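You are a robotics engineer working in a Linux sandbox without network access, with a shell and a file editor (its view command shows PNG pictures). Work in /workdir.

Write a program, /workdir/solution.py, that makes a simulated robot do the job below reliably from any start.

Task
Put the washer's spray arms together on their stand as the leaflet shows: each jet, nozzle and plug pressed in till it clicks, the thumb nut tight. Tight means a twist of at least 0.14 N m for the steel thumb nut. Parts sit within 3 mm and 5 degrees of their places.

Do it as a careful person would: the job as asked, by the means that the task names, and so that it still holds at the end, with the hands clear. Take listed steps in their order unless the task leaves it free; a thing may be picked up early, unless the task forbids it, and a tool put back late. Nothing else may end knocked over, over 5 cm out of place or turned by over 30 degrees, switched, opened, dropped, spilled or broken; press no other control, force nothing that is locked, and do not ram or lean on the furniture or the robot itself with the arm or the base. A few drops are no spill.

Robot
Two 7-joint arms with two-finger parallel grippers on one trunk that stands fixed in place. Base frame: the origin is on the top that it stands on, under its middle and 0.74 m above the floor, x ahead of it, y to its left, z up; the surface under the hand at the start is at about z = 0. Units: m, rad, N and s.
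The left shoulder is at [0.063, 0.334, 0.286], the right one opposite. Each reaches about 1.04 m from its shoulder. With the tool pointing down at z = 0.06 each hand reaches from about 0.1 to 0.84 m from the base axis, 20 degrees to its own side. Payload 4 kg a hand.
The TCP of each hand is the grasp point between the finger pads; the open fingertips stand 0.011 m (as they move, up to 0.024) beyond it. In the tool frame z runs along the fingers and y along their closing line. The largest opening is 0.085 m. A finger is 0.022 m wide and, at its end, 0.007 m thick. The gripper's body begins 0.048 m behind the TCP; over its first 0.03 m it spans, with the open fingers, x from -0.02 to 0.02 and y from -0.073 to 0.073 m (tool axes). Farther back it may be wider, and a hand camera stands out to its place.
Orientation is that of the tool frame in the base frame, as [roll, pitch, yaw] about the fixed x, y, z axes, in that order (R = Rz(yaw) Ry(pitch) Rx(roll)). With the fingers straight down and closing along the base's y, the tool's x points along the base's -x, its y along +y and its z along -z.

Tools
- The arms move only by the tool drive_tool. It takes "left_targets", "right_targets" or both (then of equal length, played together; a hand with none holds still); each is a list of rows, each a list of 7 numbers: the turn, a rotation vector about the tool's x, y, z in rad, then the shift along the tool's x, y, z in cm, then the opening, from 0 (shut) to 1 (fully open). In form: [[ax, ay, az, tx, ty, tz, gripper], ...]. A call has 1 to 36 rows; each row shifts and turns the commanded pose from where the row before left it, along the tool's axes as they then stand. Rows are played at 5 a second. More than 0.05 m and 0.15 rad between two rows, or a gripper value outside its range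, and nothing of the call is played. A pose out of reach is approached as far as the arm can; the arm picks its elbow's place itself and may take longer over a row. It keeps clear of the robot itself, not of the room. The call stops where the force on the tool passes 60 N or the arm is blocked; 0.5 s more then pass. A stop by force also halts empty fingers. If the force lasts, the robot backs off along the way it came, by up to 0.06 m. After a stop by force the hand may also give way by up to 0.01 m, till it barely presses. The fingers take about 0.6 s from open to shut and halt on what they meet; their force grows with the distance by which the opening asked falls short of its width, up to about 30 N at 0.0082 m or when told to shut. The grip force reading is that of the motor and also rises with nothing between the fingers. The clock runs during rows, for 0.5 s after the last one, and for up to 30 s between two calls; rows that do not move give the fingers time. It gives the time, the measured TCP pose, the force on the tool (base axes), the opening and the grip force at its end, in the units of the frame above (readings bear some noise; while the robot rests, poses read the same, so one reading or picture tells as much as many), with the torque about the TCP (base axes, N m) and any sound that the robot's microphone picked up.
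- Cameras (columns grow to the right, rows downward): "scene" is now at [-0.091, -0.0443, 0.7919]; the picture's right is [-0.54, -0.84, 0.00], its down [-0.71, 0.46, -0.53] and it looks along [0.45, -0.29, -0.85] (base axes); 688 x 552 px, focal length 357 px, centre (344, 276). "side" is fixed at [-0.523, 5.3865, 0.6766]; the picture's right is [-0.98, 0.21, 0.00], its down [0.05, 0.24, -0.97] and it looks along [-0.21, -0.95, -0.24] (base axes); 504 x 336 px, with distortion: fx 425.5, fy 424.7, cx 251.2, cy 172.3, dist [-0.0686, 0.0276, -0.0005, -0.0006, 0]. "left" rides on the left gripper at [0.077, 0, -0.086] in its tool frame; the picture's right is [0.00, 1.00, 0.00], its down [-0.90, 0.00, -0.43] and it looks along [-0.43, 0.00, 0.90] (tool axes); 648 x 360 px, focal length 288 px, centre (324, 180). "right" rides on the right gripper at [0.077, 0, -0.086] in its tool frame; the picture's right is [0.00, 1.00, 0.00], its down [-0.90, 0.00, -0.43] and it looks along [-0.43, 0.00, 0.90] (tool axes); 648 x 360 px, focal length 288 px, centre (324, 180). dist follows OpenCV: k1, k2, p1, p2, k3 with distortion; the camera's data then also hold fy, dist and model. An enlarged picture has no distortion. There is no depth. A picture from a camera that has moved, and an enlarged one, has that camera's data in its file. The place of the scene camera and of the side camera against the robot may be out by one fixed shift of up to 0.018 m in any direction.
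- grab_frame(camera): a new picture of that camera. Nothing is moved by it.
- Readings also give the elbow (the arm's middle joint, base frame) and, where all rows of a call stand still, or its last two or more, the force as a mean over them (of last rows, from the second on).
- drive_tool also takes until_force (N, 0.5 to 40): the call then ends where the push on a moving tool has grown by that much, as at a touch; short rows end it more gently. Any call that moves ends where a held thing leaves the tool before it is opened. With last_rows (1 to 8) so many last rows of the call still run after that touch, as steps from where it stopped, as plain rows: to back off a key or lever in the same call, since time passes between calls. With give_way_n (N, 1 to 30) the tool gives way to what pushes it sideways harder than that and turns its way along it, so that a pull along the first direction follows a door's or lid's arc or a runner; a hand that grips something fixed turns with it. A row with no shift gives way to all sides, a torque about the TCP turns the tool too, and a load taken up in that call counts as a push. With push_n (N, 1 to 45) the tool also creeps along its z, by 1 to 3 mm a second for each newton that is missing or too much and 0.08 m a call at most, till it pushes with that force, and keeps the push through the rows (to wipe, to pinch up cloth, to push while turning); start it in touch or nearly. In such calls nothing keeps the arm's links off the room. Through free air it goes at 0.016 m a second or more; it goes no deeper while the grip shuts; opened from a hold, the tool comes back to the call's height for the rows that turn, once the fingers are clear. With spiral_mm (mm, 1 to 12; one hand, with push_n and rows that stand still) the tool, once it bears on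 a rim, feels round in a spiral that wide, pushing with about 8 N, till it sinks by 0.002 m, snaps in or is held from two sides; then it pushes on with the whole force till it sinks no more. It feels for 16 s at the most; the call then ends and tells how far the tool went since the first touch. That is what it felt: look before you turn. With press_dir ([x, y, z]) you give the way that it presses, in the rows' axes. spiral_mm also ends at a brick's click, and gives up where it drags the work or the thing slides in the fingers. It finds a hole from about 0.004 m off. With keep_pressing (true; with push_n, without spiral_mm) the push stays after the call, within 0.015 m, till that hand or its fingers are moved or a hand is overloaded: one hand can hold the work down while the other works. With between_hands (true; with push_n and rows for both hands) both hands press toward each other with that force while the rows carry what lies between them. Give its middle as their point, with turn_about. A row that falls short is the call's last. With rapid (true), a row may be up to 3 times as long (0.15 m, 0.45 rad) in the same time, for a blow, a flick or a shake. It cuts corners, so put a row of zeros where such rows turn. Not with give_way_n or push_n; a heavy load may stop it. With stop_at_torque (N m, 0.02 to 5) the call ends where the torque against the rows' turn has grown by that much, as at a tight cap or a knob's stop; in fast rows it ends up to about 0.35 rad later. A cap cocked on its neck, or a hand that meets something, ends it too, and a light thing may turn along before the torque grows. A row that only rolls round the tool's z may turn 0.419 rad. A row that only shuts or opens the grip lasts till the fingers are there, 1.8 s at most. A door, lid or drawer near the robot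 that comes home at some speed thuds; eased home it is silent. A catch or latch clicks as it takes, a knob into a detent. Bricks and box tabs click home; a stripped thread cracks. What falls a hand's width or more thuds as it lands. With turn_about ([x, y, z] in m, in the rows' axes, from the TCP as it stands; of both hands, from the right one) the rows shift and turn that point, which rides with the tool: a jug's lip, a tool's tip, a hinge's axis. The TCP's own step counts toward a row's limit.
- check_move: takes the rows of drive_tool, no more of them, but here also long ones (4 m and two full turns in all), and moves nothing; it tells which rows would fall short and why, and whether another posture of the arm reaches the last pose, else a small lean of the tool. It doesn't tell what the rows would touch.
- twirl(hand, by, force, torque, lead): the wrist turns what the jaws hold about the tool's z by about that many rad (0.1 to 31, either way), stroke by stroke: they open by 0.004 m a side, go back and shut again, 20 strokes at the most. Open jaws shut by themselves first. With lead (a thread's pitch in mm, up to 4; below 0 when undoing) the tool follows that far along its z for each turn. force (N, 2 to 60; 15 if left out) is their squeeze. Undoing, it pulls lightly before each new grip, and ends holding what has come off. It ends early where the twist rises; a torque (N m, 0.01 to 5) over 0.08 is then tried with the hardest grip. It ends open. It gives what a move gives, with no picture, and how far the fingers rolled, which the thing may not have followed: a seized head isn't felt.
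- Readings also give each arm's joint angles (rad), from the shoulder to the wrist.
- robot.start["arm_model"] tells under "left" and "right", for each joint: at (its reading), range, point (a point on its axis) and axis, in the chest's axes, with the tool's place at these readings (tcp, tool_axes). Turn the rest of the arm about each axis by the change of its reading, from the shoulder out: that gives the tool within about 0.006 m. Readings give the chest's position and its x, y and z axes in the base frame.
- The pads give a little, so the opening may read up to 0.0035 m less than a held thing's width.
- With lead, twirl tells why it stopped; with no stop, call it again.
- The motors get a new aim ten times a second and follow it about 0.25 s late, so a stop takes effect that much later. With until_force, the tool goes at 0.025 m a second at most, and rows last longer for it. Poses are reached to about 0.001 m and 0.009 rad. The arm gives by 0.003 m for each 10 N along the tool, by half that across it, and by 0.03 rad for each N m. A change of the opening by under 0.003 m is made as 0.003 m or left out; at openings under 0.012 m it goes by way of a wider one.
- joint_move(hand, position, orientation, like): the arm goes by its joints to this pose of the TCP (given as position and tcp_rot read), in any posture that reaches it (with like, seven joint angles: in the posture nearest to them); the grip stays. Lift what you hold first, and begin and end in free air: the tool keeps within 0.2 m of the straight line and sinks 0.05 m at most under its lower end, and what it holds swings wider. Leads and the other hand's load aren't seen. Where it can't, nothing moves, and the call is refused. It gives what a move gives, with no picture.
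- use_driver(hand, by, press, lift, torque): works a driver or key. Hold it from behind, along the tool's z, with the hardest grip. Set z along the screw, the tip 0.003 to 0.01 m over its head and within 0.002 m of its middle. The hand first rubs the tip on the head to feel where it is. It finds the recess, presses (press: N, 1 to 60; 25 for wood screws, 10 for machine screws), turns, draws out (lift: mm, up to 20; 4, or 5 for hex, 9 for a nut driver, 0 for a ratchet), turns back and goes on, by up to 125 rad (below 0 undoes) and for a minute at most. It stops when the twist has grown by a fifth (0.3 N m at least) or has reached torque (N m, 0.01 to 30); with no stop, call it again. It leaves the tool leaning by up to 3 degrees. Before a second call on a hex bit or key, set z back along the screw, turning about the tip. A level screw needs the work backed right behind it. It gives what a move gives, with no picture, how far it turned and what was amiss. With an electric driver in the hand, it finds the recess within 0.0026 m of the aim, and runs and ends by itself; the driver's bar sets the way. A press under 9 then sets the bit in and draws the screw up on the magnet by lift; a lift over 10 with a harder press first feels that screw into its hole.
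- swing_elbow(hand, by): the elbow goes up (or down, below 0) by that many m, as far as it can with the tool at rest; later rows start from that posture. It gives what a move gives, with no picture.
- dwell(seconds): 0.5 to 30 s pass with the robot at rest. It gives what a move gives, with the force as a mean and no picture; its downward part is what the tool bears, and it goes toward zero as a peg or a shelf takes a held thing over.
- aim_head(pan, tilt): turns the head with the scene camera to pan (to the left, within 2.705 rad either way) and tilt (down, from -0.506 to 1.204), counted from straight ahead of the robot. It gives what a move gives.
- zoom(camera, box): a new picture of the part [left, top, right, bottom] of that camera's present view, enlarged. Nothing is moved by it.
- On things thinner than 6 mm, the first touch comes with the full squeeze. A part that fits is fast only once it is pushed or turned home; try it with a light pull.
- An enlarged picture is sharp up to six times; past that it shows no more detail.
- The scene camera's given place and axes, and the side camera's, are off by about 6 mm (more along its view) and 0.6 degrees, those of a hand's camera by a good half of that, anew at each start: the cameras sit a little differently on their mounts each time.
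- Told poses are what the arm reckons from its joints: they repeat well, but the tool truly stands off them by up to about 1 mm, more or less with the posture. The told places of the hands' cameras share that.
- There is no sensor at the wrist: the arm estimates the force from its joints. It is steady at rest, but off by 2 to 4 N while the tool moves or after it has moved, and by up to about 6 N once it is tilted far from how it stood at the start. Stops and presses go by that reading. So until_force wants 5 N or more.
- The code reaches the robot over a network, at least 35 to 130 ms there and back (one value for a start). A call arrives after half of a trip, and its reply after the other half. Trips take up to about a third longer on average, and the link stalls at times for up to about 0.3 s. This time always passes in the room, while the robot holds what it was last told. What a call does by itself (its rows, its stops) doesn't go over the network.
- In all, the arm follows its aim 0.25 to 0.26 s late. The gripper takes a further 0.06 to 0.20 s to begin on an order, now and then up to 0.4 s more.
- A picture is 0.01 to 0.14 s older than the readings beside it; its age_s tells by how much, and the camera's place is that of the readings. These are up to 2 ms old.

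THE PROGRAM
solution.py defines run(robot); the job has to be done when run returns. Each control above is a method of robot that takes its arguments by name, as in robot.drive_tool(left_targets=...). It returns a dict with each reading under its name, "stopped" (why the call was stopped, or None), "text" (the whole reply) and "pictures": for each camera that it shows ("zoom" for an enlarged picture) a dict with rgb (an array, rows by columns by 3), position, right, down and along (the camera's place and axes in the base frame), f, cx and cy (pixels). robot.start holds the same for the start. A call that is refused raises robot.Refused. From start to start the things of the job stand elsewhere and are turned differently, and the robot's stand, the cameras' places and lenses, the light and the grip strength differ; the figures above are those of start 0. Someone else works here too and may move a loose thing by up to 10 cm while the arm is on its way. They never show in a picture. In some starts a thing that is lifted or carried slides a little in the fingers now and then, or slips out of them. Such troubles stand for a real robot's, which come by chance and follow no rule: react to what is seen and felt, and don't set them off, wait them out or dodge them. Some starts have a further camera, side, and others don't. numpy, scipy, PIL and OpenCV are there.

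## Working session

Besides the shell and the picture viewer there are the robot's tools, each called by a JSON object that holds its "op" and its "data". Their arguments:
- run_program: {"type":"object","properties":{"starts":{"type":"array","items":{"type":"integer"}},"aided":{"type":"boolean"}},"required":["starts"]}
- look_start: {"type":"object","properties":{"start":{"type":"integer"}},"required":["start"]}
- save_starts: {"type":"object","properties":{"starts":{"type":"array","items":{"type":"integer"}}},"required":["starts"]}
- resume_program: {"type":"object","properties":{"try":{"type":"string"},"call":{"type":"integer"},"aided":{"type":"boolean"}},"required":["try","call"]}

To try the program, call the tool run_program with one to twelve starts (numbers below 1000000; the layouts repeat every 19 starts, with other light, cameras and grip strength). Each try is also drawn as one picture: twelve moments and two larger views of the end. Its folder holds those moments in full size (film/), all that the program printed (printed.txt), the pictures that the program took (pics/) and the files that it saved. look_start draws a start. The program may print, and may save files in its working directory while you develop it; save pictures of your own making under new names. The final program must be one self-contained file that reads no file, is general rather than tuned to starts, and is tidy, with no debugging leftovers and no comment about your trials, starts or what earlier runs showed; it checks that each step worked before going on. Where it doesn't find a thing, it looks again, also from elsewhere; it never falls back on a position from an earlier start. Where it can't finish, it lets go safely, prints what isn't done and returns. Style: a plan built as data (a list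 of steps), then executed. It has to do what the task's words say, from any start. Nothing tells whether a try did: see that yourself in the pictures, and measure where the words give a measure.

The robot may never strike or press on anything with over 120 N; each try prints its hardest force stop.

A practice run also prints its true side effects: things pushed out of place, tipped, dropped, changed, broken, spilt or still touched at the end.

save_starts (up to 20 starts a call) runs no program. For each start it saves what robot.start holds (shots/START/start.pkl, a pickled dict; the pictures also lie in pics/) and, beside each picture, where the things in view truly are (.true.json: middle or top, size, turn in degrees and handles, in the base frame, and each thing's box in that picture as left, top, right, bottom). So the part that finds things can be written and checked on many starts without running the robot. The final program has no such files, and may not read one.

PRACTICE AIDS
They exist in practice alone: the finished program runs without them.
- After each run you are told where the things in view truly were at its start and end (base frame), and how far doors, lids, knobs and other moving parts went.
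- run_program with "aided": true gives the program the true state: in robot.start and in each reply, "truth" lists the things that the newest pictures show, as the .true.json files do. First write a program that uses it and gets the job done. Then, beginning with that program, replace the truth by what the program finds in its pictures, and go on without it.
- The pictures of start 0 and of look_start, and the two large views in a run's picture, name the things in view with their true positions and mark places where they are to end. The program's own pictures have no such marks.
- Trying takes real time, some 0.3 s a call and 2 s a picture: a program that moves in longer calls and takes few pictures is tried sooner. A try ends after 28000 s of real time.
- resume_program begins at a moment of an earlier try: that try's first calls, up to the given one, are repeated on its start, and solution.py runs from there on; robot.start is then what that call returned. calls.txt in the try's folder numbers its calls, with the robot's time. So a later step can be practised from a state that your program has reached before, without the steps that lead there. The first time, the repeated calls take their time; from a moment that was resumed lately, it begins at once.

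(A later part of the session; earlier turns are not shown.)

```bash
cd /workdir && cat dev/env.py dev/build.sh dev/hooks.py dev/stop.py
```

```text
import glob,pickle,json,time,sys
from PIL import Image
for _f in sorted(glob.glob('/workdir/src/*.py')): exec(compile(open(_f).read(),_f,'exec'))
np.set_printoptions(precision=3,suppress=True,linewidth=170)
def start(s): return pickle.load(open(f'/workdir/shots/{s}/start.pkl','rb'))
def sheet(ims,cols,out='/workdir/pics/m.png'):
    h=max(i.shape[0] for i in ims);w=max(i.shape[1] for i in ims);W=np.zeros((h*((len(ims)+cols-1)//cols),w*cols,3),np.uint8)
    for k,i in enumerate(ims):
        if i.ndim==2:i=np.dstack([i]*3)
        W[k//cols*h:k//cols*h+i.shape[0],k%cols*w:k%cols*w+i.shape[1]]=np.clip(i,0,255)
    Image.fromarray(W).save(out)
def overlay(view,items,gain=1.5,up=1,crop=None):
    im=cv2.resize(np.clip(view.rgb*gain,0,255).astype(np.uint8),None,fx=up,fy=up,interpolation=cv2.INTER_CUBIC);allp=[]
    for it in items:
        shape,pose=it[:2];_,px,n,w,_=visible_edges(shape,pose,view,it[2] if len(it)>2 else None);allp.append(px)
        for (u,v),ww in zip((px+.5)*up-.5,w): im[int(round(v)),int(round(u))]=(255,0,255) if ww>.6 else (0,255,255)
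    if crop:
        px=np.vstack(allp)*up;c=(px.min(0)+px.max(0))/2;x0=int(np.clip(c[0]-crop[0]/2,0,im.shape[1]-crop[0]));y0=int(np.clip(c[1]-crop[1]/2,0,im.shape[0]-crop[1]));im=im[y0:y0+crop[1],x0:x0+crop[0]]
    return im
def residuals(shape,pose,view,screen=None,reach=3):
    pts,px,n,w,_=visible_edges(shape,pose,view,screen)
    if len(pts)<1: return pts,px,n,w,np.zeros(0),np.zeros(0)
    pl,st=edge_candidates(view,px,n,reach);m=st*np.exp(-.5*(pl/(.6*reach))**2);b=m.argmax(1);e=np.arange(len(b))
    return pts,px,n,w,pl[e,b],m[e,b]
def bundle(build,x0,sig,iters=(6,4,3,3,2,2),verbose=True,fsc=.5):
    """build(x)->[(shape,pose,view,screen)]; x: dict; sig: dict of prior sigmas. Point identity via nearest 3D match."""
    from scipy.spatial import cKDTree
    names=list(sig);x=dict(x0)
    for reach in iters:
        base=build(x);R=[residuals(*b,reach=reach) for b in base];J=[]
        for k in names:
            h=sig[k]*0.01;x2=dict(x);x2[k]+=h;col=[]
            for b,r in zip(build(x2),R):
                if len(r[0])==0: continue
                p2=b[1].out(b[0].edges(b[1].into(b[2].eye.p))[0]);d,i=cKDTree(p2).query(r[0]);dv=((b[2].pixels(p2[i])-r[1])*r[2]).sum(1)/0.01
                dv[d>0.0003]=0;col.append(dv)
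            J.append(np.concatenate(col))
        J=np.array(J).T;res=np.concatenate([r[4] for r in R]);w0=np.concatenate([r[3]*r[5] for r in R]);st=np.array([(x[k]-x0[k])/sig[k] for k in names]);d=np.zeros(len(names))
        for _ in range(5):
            w=w0/(1+((res-J@d)/max(fsc,reach*.25))**2)/.5**2*.3;H=J.T@(J*w[:,None])+np.eye(len(names));d=np.linalg.solve(H,J.T@(w*res)-st)
        for k,dd in zip(names,d): x[k]+=dd*sig[k]
    sd=np.sqrt(np.diag(np.linalg.inv(H)))
    if verbose: print(' '.join('%s=%.2f(%.2f)'%(k,x[k],s*sig[k]) for k,s in zip(names,sd) if k[0]!='_'),'| rms %.2f sup %.2f'%(np.sqrt(np.average((res-J@d)**2,weights=w)),w0.sum()/np.concatenate([r[3] for r in R]).sum()))
    return x
def P6(x,k): return Pose(np.array([x[k+c] for c in 'xyz'])/1000,turn(np.radians([x[k+c] for c in 'abc'])))
def add6(x,sig,k,sp,sr):
    for c in 'xyz': x[k+c]=0.;sig[k+c]=sp
    for c in 'abc': x[k+c]=0.;sig[k+c]=sr
class _U(pickle.Unpickler):
    def persistent_load(s,k): return None if k[0]=='none' else globals()[k[1]] if k[0]=='cls' else next(x for x in KINDS if x.name==k[1])
def states(run,tags=None):
    run=glob.glob(f'/workdir/runs/{run}*')[0]
    with open(run+'/states.pkl','rb') as f:
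        while True:
            try: d=_U(f).load()
            except EOFError: return
            if tags is None or d['tag'] in tags: d['run']=run;yield d
def view_of(d):
    v=d['view'];rgb=np.array(Image.open(zooms(d['run'])[getattr(v,'pic',d['pic'])]))
    return View(dict(rgb=rgb,f=v.f,cx=v.centre[0]+.5,cy=v.centre[1]+.5),v.eye,v.screen)
def zooms(run): return sorted(glob.glob(glob.glob(run if run[0]=='/' else f'/workdir/runs/{run}*')[0]+'/pics/*_zoom.png'),key=lambda f:int(f.split('/')[-1].split('_')[0]))
def mocked(name):
    with open('/tmp/mock/%s.pkl'%name,'rb') as f:
        while True:
            try: yield _U(f).load()
            except EOFError: return
def why(P,move):
    arm,(fh,fl)=move.arm,P.obstacles[move.arm]
    if arm.chain.slack(arm.chain.posture(move.pose))<.06: return 'reach'
    if arm.ease(move.pose,fl)<.06: return 'links'
    if hand_gap(move.pose,move.opening,fh)<.0003: return 'hand'
    if arm.ease(move.hover,fl)<.06: return 'uplinks'
    if len(move.watch) and fh.hide(move.hover.out(arm.mount.p),move.watch).any(): return 'view'
    return 'ok' if P.strain(move) is not None else 'gap'
from collections import Counter
def ptxt(p): y,l=yaw_and_lean(p);return '%s yaw %.0f lean %.0f'%(np.round(p.p*1000),math.degrees(y),math.degrees(l))
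def fit_of(s):
    sc=next(states('021_start0' if s==0 else '038_start%d'%s if s<7 else '039_start%d'%s,('surveyed',)))['scout'];sc=Scout(sc.bench,sc.arms);f=Fitter(sc.bench,sc.arms,sc)
    for a in sc.arms: a.is_calibrated=True
    f.seats={p:Thing(p.kind,f.bench.stand*flat_pose(p.x/1000,p.y/1000,p.yaw,p.z/1000)) for p in LEAFLET_ORDER}
    return f
def show_holds(cases,cols=2,gain=1.3,refit=False):
    ims=[]
    for run,pics in cases:
        for d in states(run,('hold',)):
            if d['pic'] in pics:
                v=view_of(d);arm=d['arm'];r=measure_hold(arm,v) if refit else d['result']
                own=v.seen_from(arm.pose,Solids(finger_solids(arm.width)+palm_solids(arm.width)))
                im=overlay(own,[(arm.held.kind.shape,r.pose)],gain=gain)
                cv2.putText(im,'%s %d %.2f'%(run[4:],d['pic'],r.support),(5,20),0,.6,(0,255,0),1);ims.append(im)
    sheet(ims,cols)
def _old_state(self,st):
    self.__dict__.update(st)
    if 'aim' in st: self.pose=st['aim'].shifted(st['drift'])
Arm.__setstate__=_old_state
#!/bin/bash
cd /workdir; python3 - "$@" <<'P'
import glob,sys
parts=[open(f).read().strip('\n') for f in sorted(glob.glob('src/*.py'))+sys.argv[1:]]
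open('solution.py','w').write(parts[0]+'\n\n'+'\n\n\n'.join(parts[1:])+'\n')
P
python3 -c "import ast;ast.parse(open('/workdir/solution.py').read())"
# development hooks: log and state dumps
import pickle, time, io, builtins, traceback, os
np.set_printoptions(precision=1, suppress=True, linewidth=200)
STOP_AT = RESUME = ONLY = None
class _G: n = 0; log = None; robot = None; arms = []; truth = None; fitter = None; clock = 0; t0 = 0; cpu = 0; pic = -1
def LOG(*a):
    builtins.print('#%d %.0fs' % (_G.n, _G.clock), *a, file=_G.log); _G.log.flush()
def print(*a):
    builtins.print('#%d' % _G.n, *a); LOG('!!', *a)
class _Proxy:
    def __init__(s, r): s.r = r; s.start = r.start; s.Refused = r.Refused
    def __getattr__(s, name):
        def f(**k):
            try: r = getattr(s.r, name)(**k)
            except s.Refused as e: LOG('REFUSED', name, e); raise
            _G.n += 1; _G.clock = r.get('clock', _G.clock)
            if r.get('truth') is not None and r.get('pictures'): _G.truth = r['truth']
            if name == 'zoom': _G.pic += 1
            ex = [l for l in r['text'].split('\n') if not any(l.startswith(p) for p in ('clock', 'left_', 'right_', 'chest', 'head', 'right joints', 'left joints'))]
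            if name == 'check_move':
                if 'fall short' in r['text']: LOG('check', r['text'][:200])
            elif name != 'zoom' and (ex or name not in ('drive_tool', 'joint_move')): LOG('>>', name, {a: b for a, b in k.items() if 'targets' not in a}, ex)
            return r
        return f
class _P(pickle.Pickler):
    def persistent_id(s, o):
        if isinstance(o, Kind): return ('kind', o.name)
        if isinstance(o, type) and globals().get(o.__name__) is o and o.__name__ != 'Rotation': return ('cls', o.__name__)
        if isinstance(o, _Proxy) or isinstance(o, np.ndarray) and o.ndim == 3 and o.size > 100000: return ('none', 0)
def dump(tag, **state):
    with open('states.pkl', 'ab') as f: _P(f).dump(dict(tag=tag, n=_G.n, pic=_G.pic, truth=_G.truth, **state))
def bare(view):
    v = copy.copy(view); v.fields = {}; v.rgb = v.smooth = v.log = None; return v
def true_of(kind, p):
    T = [t for t in _G.truth or [] if t['name'].split()[-1] == kind.name.split()[-1] and (kind.form != 'bar' or kind.name in t['name'])]
    if not T: return ''
    t = min(T, key=lambda t: np.linalg.norm(t['centre'] - p)); return 'true %s tilt %s yaw %s' % ((np.array(t['centre']) - p) * 1000, t['tilt'], t['yaw'])
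def centre(kind, pose): return pose.out((0, 0, (kind.height + .006 * (kind is WASH_ARM) - kind.stem) / 2))
def wrap_(owner, name, after=None, before=None):
    old = owner[name] if isinstance(owner, dict) else getattr(owner, name)
    def new(*a, **k):
        if before: before(*a, **k)
        t = time.process_time(); r = old(*a, **k)
        if after: after(r, time.process_time() - t, *a, **k)
        return r
    if isinstance(owner, dict): owner[name] = new
    else: setattr(owner, name, new)
def pose_txt(p): y, l = yaw_and_lean(p); return '%s yaw %.0f lean %.0f' % (p.p * 1000, math.degrees(y), math.degrees(l))
def fit_txt(r): return 'sup %.2f seen %.2f size %.1f' % (r.support, r.seen, r.state[-1] * .7)
def _hold(r, t, arm, view, *x):
    d = arm.held.pose.inverse() * r.pose; k = arm.held.kind
    LOG('  hold pic', _G.pic, fit_txt(r), 'moved', (r.pose.p - arm.held.pose.p) * 1000, np.degrees(turn_of(r.pose.R @ arm.held.pose.R.T)), true_of(k, centre(k, arm.pose * r.pose)))
    dump('hold', view=bare(view), arm=arm, result=r)
def _seat(r, t, bench, view, seat):
    LOG('  seat pic', _G.pic, fit_txt(r), 'shift', (r.pose.p - seat.pose.p) * 1000, 'yaw %.2f' % math.degrees(wrap(r.pose.yaw - seat.pose.yaw)))
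    dump('seat', view=bare(view), bench=bench, seat=seat, result=r)
def _seated(r, t, bench, view, seat, most):
    LOG('  seated pic', _G.pic, fit_txt(r[0]), 'height %.1f' % (1000 * r[2]), 'tilt %.1f' % math.degrees(math.acos(min(1, r[0].pose.R[2, 2]))), true_of(seat.kind, centre(seat.kind, seat.pose)))
    dump('seated', view=bare(view), bench=bench, seat=seat, most=most, result=r)
wrap_(globals(), 'measure_hold', _hold); wrap_(globals(), 'measure_seat', _seat); wrap_(globals(), 'measure_seated', _seated)
wrap_(globals(), 'camera_mount', lambda r, t, p: LOG('mount', (r[0].p - CAMERA_MOUNT.p) * 1000, 'sup %.2f' % r[1]))
wrap_(Arm, 'look', lambda r, t, *a: setattr(r, 'pic', _G.pic))
def _take_in(s, sought=None, focus=None): dump("survey", view=bare(s.view), bench=s.bench, focus=focus, sought=sought)
def _took(r, t, s, sought=None, focus=None):
    extra = ''
    if focus:
        c = [x for x in s.bench.of_kind(focus.kind) if np.linalg.norm(x.middle - focus.middle) < .03]
        extra = ['m%.2f %s %s' % (x.merit, (x.middle - focus.middle) * 1000, true_of(x.kind, centre(x.kind, x.pose))) for x in c]
    LOG('  survey pic', _G.pic, '%.1fs' % t, 'loose', len(s.bench.loose), 'boards', len(s.bench.boards), extra)
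wrap_(Survey, 'take_in', _took, _take_in)
wrap_(Arm, 'travel', lambda r, t, a, goal, *x, **k: (t > 1.5 or not r or _G.far) and LOG(' travel', a.side, r, pose_txt(goal), '%.1fs' % t), lambda a, goal, *x, **k: setattr(_G, 'far', not a.pose.is_near(goal, .02, .2)))
wrap_(Arm, 'feel', lambda r, t, a, goal, *x: LOG(' feel short %.1f' % (1000 * r), 'F', a.force, 'w %.1f' % (1000 * a.width)))
_bd = Arm.bear_down
def _bear(a, point, course, steering):
    trace, p0 = [], a.measured().out(point)
    try:
        for sunk, load in _bd(a, point, course, steering):
            d = (a.measured().out(point) - p0) * 1000
            trace.append('%.1f:%.0f' % (1000 * sunk, load) + ('(%.1f,%.1f)' % tuple(d[:2]) if np.hypot(*d[:2]) > 1 else '')); yield sunk, load
    finally: LOG(' bear', a.side, ' '.join(trace[1:]))
Arm.bear_down = _bear
def _sl(a, goal, step=0):
    import sys
    f = sys._getframe(2)
    if f.f_code.co_name == 'press' and 'felt' in f.f_locals: LOG(' felt %.1f' % (1000 * f.f_locals['felt']))
wrap_(Arm, 'slide', None, _sl)
wrap_(Fitter, 'grip', lambda r, t, f, m: LOG(' gripped', m.thing.kind.name, "%.2f" % yaw_and_lean(m.pose)[1], 'cost %.2f' % m.cost, 'w %.1f' % (1000 * m.arm.width)))
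wrap_(Fitter, 'lay_down', lambda r, t, f, a, b: LOG(' laid down', f.bench.stand.into(f.bench.loose[-1].middle) * 1000))
wrap_(Planner, 'berths', lambda r, t, *a: LOG(' berths', len(r), '%.1fs' % t))
for _n in ('insert', 'thread'): wrap_(Fitter, _n, lambda r, t, *a: LOG(' lowered height', r and round(1000 * r, 1)))
wrap_(Fitter, 'sound', lambda r, t, f, a, s: LOG(' sound', r and a.pose.R[:, 1] @ (r.p - a.pose.p) * 1000, r and (r.p - a.pose.p) * 1000))
wrap_(Fitter, 'depth_in_hole', lambda r, t, f, a, s: LOG(' depth %.1f of %.1f' % (1000 * r, 1000 * s)))
wrap_(Fitter, 'twirl', lambda r, t, f, a, *x: LOG(' twirl', a.measured().p * 1000, a.joints, a.reading('elbow'), r['stopped']))
wrap_(Fitter, 'sweep', lambda r, t, f, m: LOG(' swept', m.thing.kind.name, m.way, pose_txt(m.pose)))
def _search(s, kind, count=1, near=None):
    LOG(' search', kind.name, count, near)
    if time.time() - _G.t0 > LIMIT: raise SystemExit
    if near is None:
        _G.full += 1
        if _G.full > FULL_SEARCHES: raise SystemExit
_G.full = 0; FULL_SEARCHES = 4
wrap_(Scout, 'search', None, _search)
def _step(job, step):
    f = _G.fitter = job.fitter; LOG('STEP', step.what, step.arguments[0][1:4] if step.action is Job.fit else '', 'real %.0f cpu %.0f' % (time.time() - _G.t0, time.process_time()))
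    if STOP_AT == -1 and step.action is Job.make_room: dump('step', fitter=f, seat=None); raise SystemExit
    if step.action is Job.fit:
        dump('step', fitter=f, seat=job.seats[step.arguments[0]])
        if STOP_AT is not None and len(f.bench.fitted) >= STOP_AT: raise SystemExit
    if time.time() - _G.t0 > LIMIT: raise SystemExit
LIMIT = 12000
wrap_(globals(), 'carry_out', None, _step)
wrap_(globals(), 'find_bench', lambda r, t, v: LOG('bench', r and (r.stand.p * 1000, r.leaflet.p * 1000), v.eye.p * 1000))
def _surveyed(r, t, s, wanted):
    b = s.bench; LOG('stand', b.stand.p * 1000, 'yaw %.2f' % math.degrees(b.stand.yaw), 'leaflet', b.leaflet.p * 1000)
    LOG('found', [(k.name.split()[-1], ['%.2f' % x.merit for x in b.of_kind(k)]) for k in KINDS]); dump('surveyed', scout=s)
    print('counts', [len(b.of_kind(k)) for k in KINDS], len(b.boards))
wrap_(Scout, 'survey', _surveyed)
class _U(pickle.Unpickler):
    def persistent_load(s, k): return None if k[0] == 'none' else globals()[k[1]] if k[0] == 'cls' else next(x for x in KINDS if x.name == k[1])
def _resume(robot):
    import glob
    with open(glob.glob('/workdir/runs/%s*' % RESUME[0])[0] + '/states.pkl', 'rb') as f:
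        while True:
            d = _U(f).load()
            if d['tag'] in ('step', 'surveyed') and d['n'] == RESUME[1]: break
    _G.pic = len(robot.start['pictures']) - 1 if 'zoom' in robot.start['pictures'] else -1
    _G.n = d['n']; old = d.get('fitter'); scout = old.scout if old else d['scout']
    for a in scout.arms: a.robot = robot
    job = Job.__new__(Job); job.robot, job.arms = robot, scout.arms
    job.scout = Scout(scout.bench, scout.arms); f = job.fitter = Fitter(scout.bench, scout.arms, job.scout)
    job.seats = {p: Thing(p.kind, f.bench.stand * flat_pose(p.x / 1000, p.y / 1000, p.yaw, p.z / 1000)) for p in LEAFLET_ORDER}
    job.scout.calibrate()
    for i, step in enumerate(s for s in PLAN if s.action is Job.fit):
        if (ONLY is None or i in ONLY) and not any(np.linalg.norm(job.seats[step.arguments[0]].pose.p - t.pose.p) < .001 for t in f.bench.fitted):
            if not carry_out(job, step): break
    carry_out(job, LAST_STEP)
_run = run
def run(robot):
    _G.log = open('log.txt', 'w'); _G.t0 = time.time()
    _G.robot = _Proxy(robot)
    try: _resume(_G.robot) if RESUME else _run(_G.robot)
    except SystemExit: pass
    except Exception: LOG(traceback.format_exc()); raise
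    finally: LOG('END real %.0f cpu %.0f' % (time.time() - _G.t0, time.process_time()))
STOP_AT = None
```

```bash
cd /workdir && cat src/60_arm.py src/62_grasps.py
```

```text
# ---------------------------------------------------------------- one arm

FRAME = np.array([648.0, 360.0])
FOCAL_LENGTH = 288.0


class Setback(Exception):
    """A step did not work this time."""


class Refusal(Setback):
    """The robot did not take a call."""


class Arm:
    """One arm with its hand and camera: plans its ways, drives it and keeps its readings."""

    post = None  # the pose in which the arm holds the work down for the other one

    def __init__(self, robot, side, readings):
        self.robot, self.side, self.readings = robot, side, readings
        chest = Pose(readings["chest position"], np.transpose(readings["chest axes"]))
        self.chain = Chain(readings["arm_model"][side], chest)
        self.foot = drum(Pose((*self.chain.points[0][:2], 0.0)), 0.052, 0.0, self.chain.shoulder[2] + 0.06, 0.006)
        self.mount, self.is_calibrated = CAMERA_MOUNT, False
        self.pose = self.measured()  # where the tool is taken to be: the rows of a move start from there
        self.grip = self.opening = self.width
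        self.held = None
        self.clicks = 0
        self.bench = self.other = self.home = None

    # readings

    def reading(self, name):
        return self.readings[f"{self.side}_{name}"]

    def measured(self):
        return Pose(self.reading("position"), Rotation.from_euler("xyz", self.reading("tcp_rot")).as_matrix())

    @property
    def joints(self):
        return np.array(self.reading("joint angles"))

    @property
    def width(self):
        return self.reading("gripper_width")

    @property
    def force(self):
        return np.array(self.reading("force"))

    def call(self, control, **arguments):
        try:
            reply = getattr(self.robot, control)(**arguments)
        except self.robot.Refused as refusal:
            raise Refusal(f"{control} was refused: {refusal}") from refusal
        self.readings.update((key, value) for key, value in reply.items() if key != "pictures")
        self.clicks += bool(re.search("heard:.*(snap|click)", reply["text"]))
        return reply

    # pictures

    def picture(self, box):
        return self.call("zoom", camera=self.side, box=[float(edge) for edge in box])["pictures"]["zoom"]

    def calibrate(self):
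        """Find the camera's true place on the hand from the finger pads, wide open and half open."""
        pictures = []
        for opening, box in ((WIDEST, (130, 190, 518, 360)), (0.04, (216, 185, 432, 305))):
            self.set_grip(opening)
            pictures.append((self.picture(box), self.width))
        mount, support = camera_mount(pictures)
        if support > 0.75:
            self.mount, self.is_calibrated = mount, True

    def screen(self):
        """What the robot and its load hide from this hand's camera."""
        hand = finger_solids(self.width) + palm_solids(self.width) + (self.held.solids() if self.held else [])
        return Solids(moved(hand, self.pose) + self.link_solids() + [self.foot, self.other.foot] + self.other.body())

    def look(self, box):
        """An enlarged view, placed by the tool's reading, which is truer than the camera's told place."""
        picture, tool = self.picture(box), self.measured()
        self.pose = Pose(tool.p, self.pose.R)
        return View(picture, tool * self.mount, self.screen())

    def frame_pixels(self, pose, points):
        """Where points show in the camera's whole picture with the tool at a pose."""
        local = (pose * self.mount).into(points)
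        return FRAME / 2 + FOCAL_LENGTH * local[:, :2] / np.maximum(local[:, 2:], 1e-3)

    def look_at(self, points, border):
        """An enlarged view of the points and of a border round them."""
        points = np.reshape(points, (-1, 3))
        around = (points[:, None] + border * np.vstack([self.pose.R.T, -self.pose.R.T])).reshape(-1, 3)
        pixels = np.clip(self.frame_pixels(self.pose, around), 0.0, FRAME)
        size = FRAME * np.clip((np.ptp(pixels, axis=0) / FRAME).max(), 1 / 6, 1.0)
        corner = np.clip((pixels.min(0) + pixels.max(0) - size) / 2, 0.0, FRAME - size)
        return self.look((*corner, *(corner + size)))

    # room

    def link_solids(self, pose=None):
        """The arm's links as they stand, or as they would with the tool at a pose."""
        links = self.chain.links(self.joints if pose is None else self.chain.posture(pose))[1]
        return [rod(a - 0.03 * unit(b - a), b + 0.03 * unit(b - a), radius) for a, b, radius in links]

    def body(self, pose=None, opening=None):
        """The hand and the links as they stand, or as they would at a pose and an opening."""
        opening = self.width if opening is None else opening
        hand = finger_solids(opening) + palm_solids(opening) + wrist_solids()
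        return moved(hand, pose or self.pose) + self.link_solids(pose)

    def resting_body(self):
        """The hand and the links as they stand while the other arm works."""
        return self.body(self.post or self.home)

    def obstacles(self, other_body, extra=()):
        """What the hand, and what the arm's links, have to keep off."""
        shared = self.bench.solids() + list(extra) + [self.other.foot] + moved(other_body, Pose(), 0.015)
        return Solids(shared + [self.foot]), Solids(shared)

    def router(self, extra=()):
        return Router(self.chain, self.opening, self.held, *self.obstacles(self.other.body(), extra))

    def ease(self, pose, solids):
        """How far the joints are from their ends at a pose, in rad; below zero where the arm cannot take it."""
        joints = self.chain.posture(pose)
        slack = self.chain.slack(joints)
        if slack > 0 and solids.clearance(*link_balls(self.chain.links(joints)[1])) < 0.012:
            return -1.0
        return slack

    # motion

    def rows(self, poses):
        rows, last = [], self.pose
        for pose in poses:
            step = last.inverse() * pose
            rows.append([float(x) for x in (*turn_of(step.R), *(100 * step.p), min(1.0, self.grip / WIDEST))])
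            last = pose
        return rows

    def drive(self, poses, **options):
        """Play poses as rows. Tells why the arm stopped short, or None."""
        for first in range(0, len(poses), 36):
            some = poses[first:first + 36]
            reply = self.call("drive_tool", **{f"{self.side}_targets": self.rows(some)}, **options)
            self.pose = some[-1]
            stopped = reply["stopped"] or ("out of reach" if "out of reach" in reply["text"] else None)
            if stopped:
                self.resume()
                return stopped
        return None

    def resume(self):
        """Take up the tool's pose after a call that ended somewhere else than its rows."""
        measured = self.measured()
        self.pose = Pose(measured.p, measured.R if self.pose.apart(measured)[1] > 0.012 else self.pose.R)

    def move(self, poses):
        stopped = self.drive(poses)
        if stopped:
            raise Setback(f"the {self.side} arm was stopped: {stopped}")

    def slide(self, goal, step=0.045):
        self.move(straight(self.pose, goal, step))

    def feel(self, goal, force, step=0.004):
        """Go straight to a goal, or as far as to a touch. Tells how far short of the goal the tool is."""
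        self.drive(straight(self.pose, goal, step), until_force=force)
        return float(np.linalg.norm(self.measured().p - goal.p))

    def bear_down(self, point, course, steering):
        """Push a point of the tool down step by step, and yield how far it has sunk and the force that it meets.
        `course` tells from the way gone under load, and from the load, how far aside the point is to be; what the arm
        yields sideways is made up for, and `steering` is the share of a miss that each step corrects."""
        start, origin, rest = self.pose, self.measured().out(point), self.force[2]
        give, trim = self.chain.give(self.joints, point)[:, 2], np.zeros(3)
        down = touch = 0.0
        while down < 0.06:
            gone, load = self.measured().out(point) - origin, max(self.force[2] - rest, 0.0)
            yield -gone[2], load
            touch = gone[2] if load < 2 else touch
            aside = course(touch - gone[2], load)
            trim = np.clip(trim + steering * (aside - gone) * (load > 2), -0.003, 0.003)
            down += 0.001 + 1.5 * give[2] * (load > 1.5)
            self.slide(start.shifted((aside + trim - give * load) * LEVEL - down * UP))

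    @contextlib.contextmanager
    def under_load(self):
        """While the arm yields to a load, take the tool to be where it is measured, not where it is told to be."""
        told, self.pose = self.pose, Pose(self.measured().p, self.pose.R)
        try:
            yield
        finally:
            self.pose = told

        self.grip = opening
        self.move([self.pose])
        self.opening = max(self.width, opening)

    def lift(self, way):
        """Lift a part that has just been taken; where something overhangs it, draw it out first."""
        router, start = self.router(), self.pose.raised(0.002)

        def gaps(pose):
            return router.for_hand.distances(pose.out(self.held.points)).min(0)

        def is_free(out, margin):
            poses = straight(start, out, 0.006) + straight(out, out.shifted(2 * way), 0.006)
            least = np.minimum(gaps(start) - 0.001, margin)
            return (all(router.gap(pose) > -0.001 and np.all(gaps(pose) > least) for pose in poses)
                    and self.ease(out, router.for_links) > 0.03)

        outs = [start.shifted(length * heading(angle)) for length in (0.015, 0.03, 0.05) for angle in YAWS[::2]]
        out = next((out for margin in (0.004, -0.001) for out in [start] + outs if is_free(out, margin)), start)
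        if out is not start:
            self.move([start] + straight(start, out, 0.008))
        self.slide(self.pose.shifted(way), 0.015)

    def swing(self, way):
        """Go by the joints from stop to stop, in shorter legs where one is refused. Tells whether the tool arrived."""
        stops = way[::-1]
        while stops:
            pose, joints = stops.pop()
            try:
                reply = self.call("joint_move", hand=self.side, position=pose.p.tolist(), like=joints.tolist(),
                                  orientation=Rotation.from_matrix(pose.R).as_euler("xyz").tolist())
            except Refusal:
                if np.abs(joints - self.joints).max() < 0.6:
                    return False
                halfway = (joints + self.joints) / 2
                stops += [(pose, joints), (self.chain.forward(halfway)[0], halfway)]
                continue
            self.pose = pose
            if reply["stopped"]:
                self.resume()
                raise Setback(f"the {self.side} arm was stopped: {reply['stopped']}")
        return True

    def route(self, router, goal):
        """Go to a goal straight or by the joints. Tells whether there was a way."""
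        if router.is_straight(self.joints, self.pose, goal):
            self.slide(goal)
            return True
        start, ways = self.pose, itertools.islice(router.ways(self.joints, self.pose, goal), 4)
        return any(self.pose is start and self.swing(way) for way in ways)

    def travel(self, goal, opening=None, extra=()):
        """Go to a goal by a safe way, with the fingers at `opening`. False if there is no such way."""
        if opening is not None and self.opening > opening:
            self.set_grip(opening)
        router, steps_left = self.router(extra), 4
        while not self.route(router, goal):
            step = router.step_back(self.joints, self.pose) if steps_left else None
            if step is None:
                return False
            self.slide(step)
            steps_left -= 1
        if opening is not None and self.grip < opening:
            self.set_grip(opening)
        return True

    def can_slide(self, goal):
        reply = self.call("check_move", **{f"{self.side}_targets": self.rows(straight(self.pose, goal))})
        return "fall short" not in reply["text"]

    def take_bench(self, bench):
        """Note the bench, and choose a home: a high pose beside the work, as far out as the walls allow."""
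        self.bench, shoulder, furniture = bench, self.chain.shoulder, Solids(bench.furniture())
        for bearing in math.copysign(1, shoulder[1]) * np.linspace(1.3, -0.2, 7):
            self.home = Pose(shoulder + 0.29 * heading(bearing), tool_axes(bearing)).at_height(0.39)
            if hand_gap(self.home, WIDEST, furniture) > 0.025:
                break

    @property
    def is_parked(self):
        return self.post is not None or self.pose.is_near(self.home, 0.02, 0.2)

    def park(self):
        return self.is_parked or self.travel(self.home)

    def take_turn(self):
        """Have the other arm make room."""
        if not (self.other.park() or (self.park() and self.other.park())):
            raise Setback(f"the {self.other.side} arm finds no way out of the work")
# ---------------------------------------------------------------- ways of holding a part

FINGER_GAP = 0.0012
LEANS = (0.0, 0.27, -0.27, 0.52, -0.52, 0.66, -0.68, 0.8, 1.0)
FINE_LEANS = np.linspace(-0.75, 1.2, 27)

# `lie` is the part's pose once the fingers have closed and drawn it straight.
Grasp = namedtuple("Grasp", "cost pose width lie")


def pinch(point, floor, yaw, lean, width, by_front=False):
    """The tool's pose with the pads' lowest corner at the height `floor`, and their middle (or their front edge)
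    level with a point."""
    height, slope = point[2] - floor, max(math.tan(abs(lean)), 1e-6)
    back, front = -height * slope, min(height / slope, 2 * PAD_HALF_WIDTH / math.cos(lean) - height * slope)
    side, axes = math.copysign(1, lean), tool_axes(yaw, lean)
    corner = point - height * UP - side * (front if by_front else (back + front) / 2) * heading(yaw)
    return Pose(corner - axes @ (-side * PAD_HALF_WIDTH, 0.0, fingertip(width)), axes)


def drawn_straight(thing, point, yaw):
    """A part's pose once fingers that close on a point of it, across `yaw`, have set its axis square to their line."""
    closing = heading(yaw + math.pi / 2)
    square = thing.axis - (thing.axis @ closing) * closing
    rotation = turn(angle_between(thing.axis, square) * unit(cross(thing.axis, square)))
    return Pose(point, rotation) * Pose(-point) * thing.pose


def bar_grasps(thing, level):
    """Grasps across a spray arm, near its middle; the high ones clear the stand's plate."""
    kind, width = thing.kind, 2 * thing.kind.radius
    offsets = (0.0, 0.01, -0.01, 0.02, -0.02, 0.03, -0.03) + (0.05, -0.05, 0.08, -0.08) * (kind is RINSE_ARM)
    lie = drawn_straight(thing, thing.middle, thing.pose.yaw)
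    for yaw, offset, lean, (high, floor) in itertools.product(
            (thing.pose.yaw, thing.pose.yaw + math.pi), offsets, (0.0, 0.2, -0.2, 0.4, -0.4, 0.6),
            ((0.0, 0.002), (1.0, PLATE_TOP + 0.002))):
        under = thing.pose.at_height(level).out((offset, 0.0, 0.0))
        pose = pinch(under + (0.65 * kind.height + high * 0.002) * UP, under[2] + floor, yaw, lean, width)
        yield Grasp((45 if kind is WASH_ARM else 20) * abs(offset) + 1.2 * abs(lean) + high, pose, width, lie)


def upright_grasps(thing, level, leans):
    kind, width = thing.kind, 2 * thing.kind.radius
    floor = level + max(0.0015, kind.height - 0.012)
    point = np.array([*thing.middle[:2], (floor + 2 * (level + kind.height)) / 3])
    for yaw in YAWS:
        lie = drawn_straight(thing, thing.middle, yaw)
        yield from (Grasp(abs(lean), pinch(point, floor, yaw, lean, width), width, lie) for lean in leans)


def axis_point(thing, level, z):
    """A point on the axis of a thing that lies on its side at a level."""
    point = thing.pose.out((0.0, 0.0, z))
    return point if thing.is_askew else np.array([*point[:2], level + thing.kind.radius])


def lying_grasps(thing, level, leans):
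    """Grasps across the barrel, also a little askew, and from end to end."""
    kind, width, centre = thing.kind, 2 * thing.kind.radius, axis_point(thing, level, thing.kind.barrel / 2)
    stemward, floor = math.atan2(-thing.axis[1], -thing.axis[0]), max(level + FINGER_GAP, centre[2] - 0.55 * kind.height)
    for side, skew, lean in itertools.product((0.0, math.pi), (0.0, 0.2, -0.2, 0.38, -0.38), leans):
        yaw = stemward + side + skew
        yield Grasp(0.8 * abs(lean) + 3 * abs(skew), pinch(centre, floor, yaw, lean, width), width,
                    drawn_straight(thing, centre, yaw))
    length = kind.height + kind.stem
    for side, lean in itertools.product((math.pi / 2, -math.pi / 2), leans) if abs(thing.axis[2]) < 0.2 else ():
        pose = pinch(axis_point(thing, level, kind.height - length / 2), floor, stemward + side, lean, length)
        yield Grasp(0.7 + 0.8 * abs(lean), pose, length, thing.pose)


def corner_grasps(thing, level, leans):
    """Grasps of a lying thing from corner to corner."""
    stemward = math.atan2(-thing.axis[1], -thing.axis[0])
    for side, skew in itertools.product((math.pi / 2, -math.pi / 2), (0.26, -0.26, 0.52, -0.52, 0.79, -0.79)):
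        yaw = stemward + side + skew
        reach = thing.points @ heading(yaw + math.pi / 2)
        middle, width = thing.points[[reach.argmin(), reach.argmax()]].mean(0), np.ptp(reach) - 0.001
        for lean in leans:
            pose = pinch(np.array([*middle[:2], level + thing.kind.radius]), level + FINGER_GAP, yaw, lean, width)
            yield Grasp(1.2 + 0.8 * abs(lean), pose, width, thing.pose)


def head_grasps(thing, level):
    """Grasps of a lying peg from behind its head, which leave the stem standing out."""
    kind, width, stemward = thing.kind, 2 * thing.kind.radius, math.atan2(-thing.axis[1], -thing.axis[0])
    for cost, lean in ((0.0, 0.9), (0.25, 1.02), (0.5, 0.78)):
        overhang = (2 * PAD_HALF_WIDTH * math.sin(lean) + FINGER_GAP - kind.radius) / math.tan(lean)
        front = axis_point(thing, level, float(np.clip(overhang + 0.0065 - kind.stem, 0.0042, 0.0056)))
        pose = pinch(front, level + FINGER_GAP, stemward, lean, width, by_front=True)
        yield Grasp(cost, pose, width, thing.pose)


def fitting_grasps(thing, level):
    """The grasps after which a part can be fitted."""
    if thing.kind.form == "bar":
        return bar_grasps(thing, level)
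    if thing.kind.form == "peg":
        return head_grasps(thing, level) if abs(thing.axis[2]) < 0.2 else ()
    return () if thing.is_lying else upright_grasps(thing, level, (0.0,) if thing.kind is NUT else LEANS)


def all_grasps(thing, level):
    if thing.kind.form == "bar":
        return bar_grasps(thing, level)
    if thing.is_lying:
        return itertools.chain(lying_grasps(thing, level, LEANS), fitting_grasps(thing, level))
    return upright_grasps(thing, level, LEANS)


def tight_grasps(thing, level):
    """Grasps for a small thing in a tight spot: in finer steps, and also with the edge of the pads."""
    sources = (lying_grasps, corner_grasps) if thing.is_lying else (upright_grasps,)
    for grasp in itertools.chain(*(source(thing, level, FINE_LEANS) for source in sources)):
        yaw, lean = yaw_and_lean(grasp.pose)
        for shift in (0.0, 0.004, -0.004, 0.0075, -0.0075) if abs(lean) < 0.35 else (0.0,):
            yield Grasp(grasp.cost + 100 * abs(shift), grasp.pose.shifted(shift * heading(yaw)), grasp.width, grasp.lie)


def finger_foot(pose, width):
    """The height of the pads' lowest corner."""
    return min(pose.out((x, y, fingertip(width)))[2] for x in (-PAD_HALF_WIDTH, PAD_HALF_WIDTH)
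               for y in (-width / 2, width / 2))


def placing(held, width, goal, level):
    """The tool's pose that brings a held part to a goal, or as close over it as keeps the fingers above a level;
    and by how much that falls short."""
    pose = goal * held.pose.inverse()
    short = max(0.0, level + 0.0009 - finger_foot(pose, width))
    return pose.raised(short), short


def swivelled(held, width, pitch, roll=0.0):
    """A held part after it has turned between the pads: about their closing line, and to one side."""
    pads = Pose((0.0, 0.0, fingertip(width) - 0.008))
    aside = turn(roll * unit(cross(held.axis, (0.0, 1.0, 0.0))))
    return Thing(held.kind, pads * Pose(R=about_y(pitch) @ aside) * pads.inverse() * held.pose)


def rolled(held, pose):
    """A lying part's pose, rolled about its axis so that the fingers that hold it point down as far as they can;
    for one that is held by its ends, also with the fingers leaning."""
    fingers, down = held.pose.R[2], -pose.R[2]
    upright = math.atan2(down[1], down[0]) - math.atan2(fingers[1], fingers[0])
    leans = (0.0, 0.3, -0.3, 0.6, -0.6) if abs(held.axis[1]) > 0.7 else (0.0,)
    return [pose * flat_pose(0, 0, upright + lean) for lean in leans]
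```

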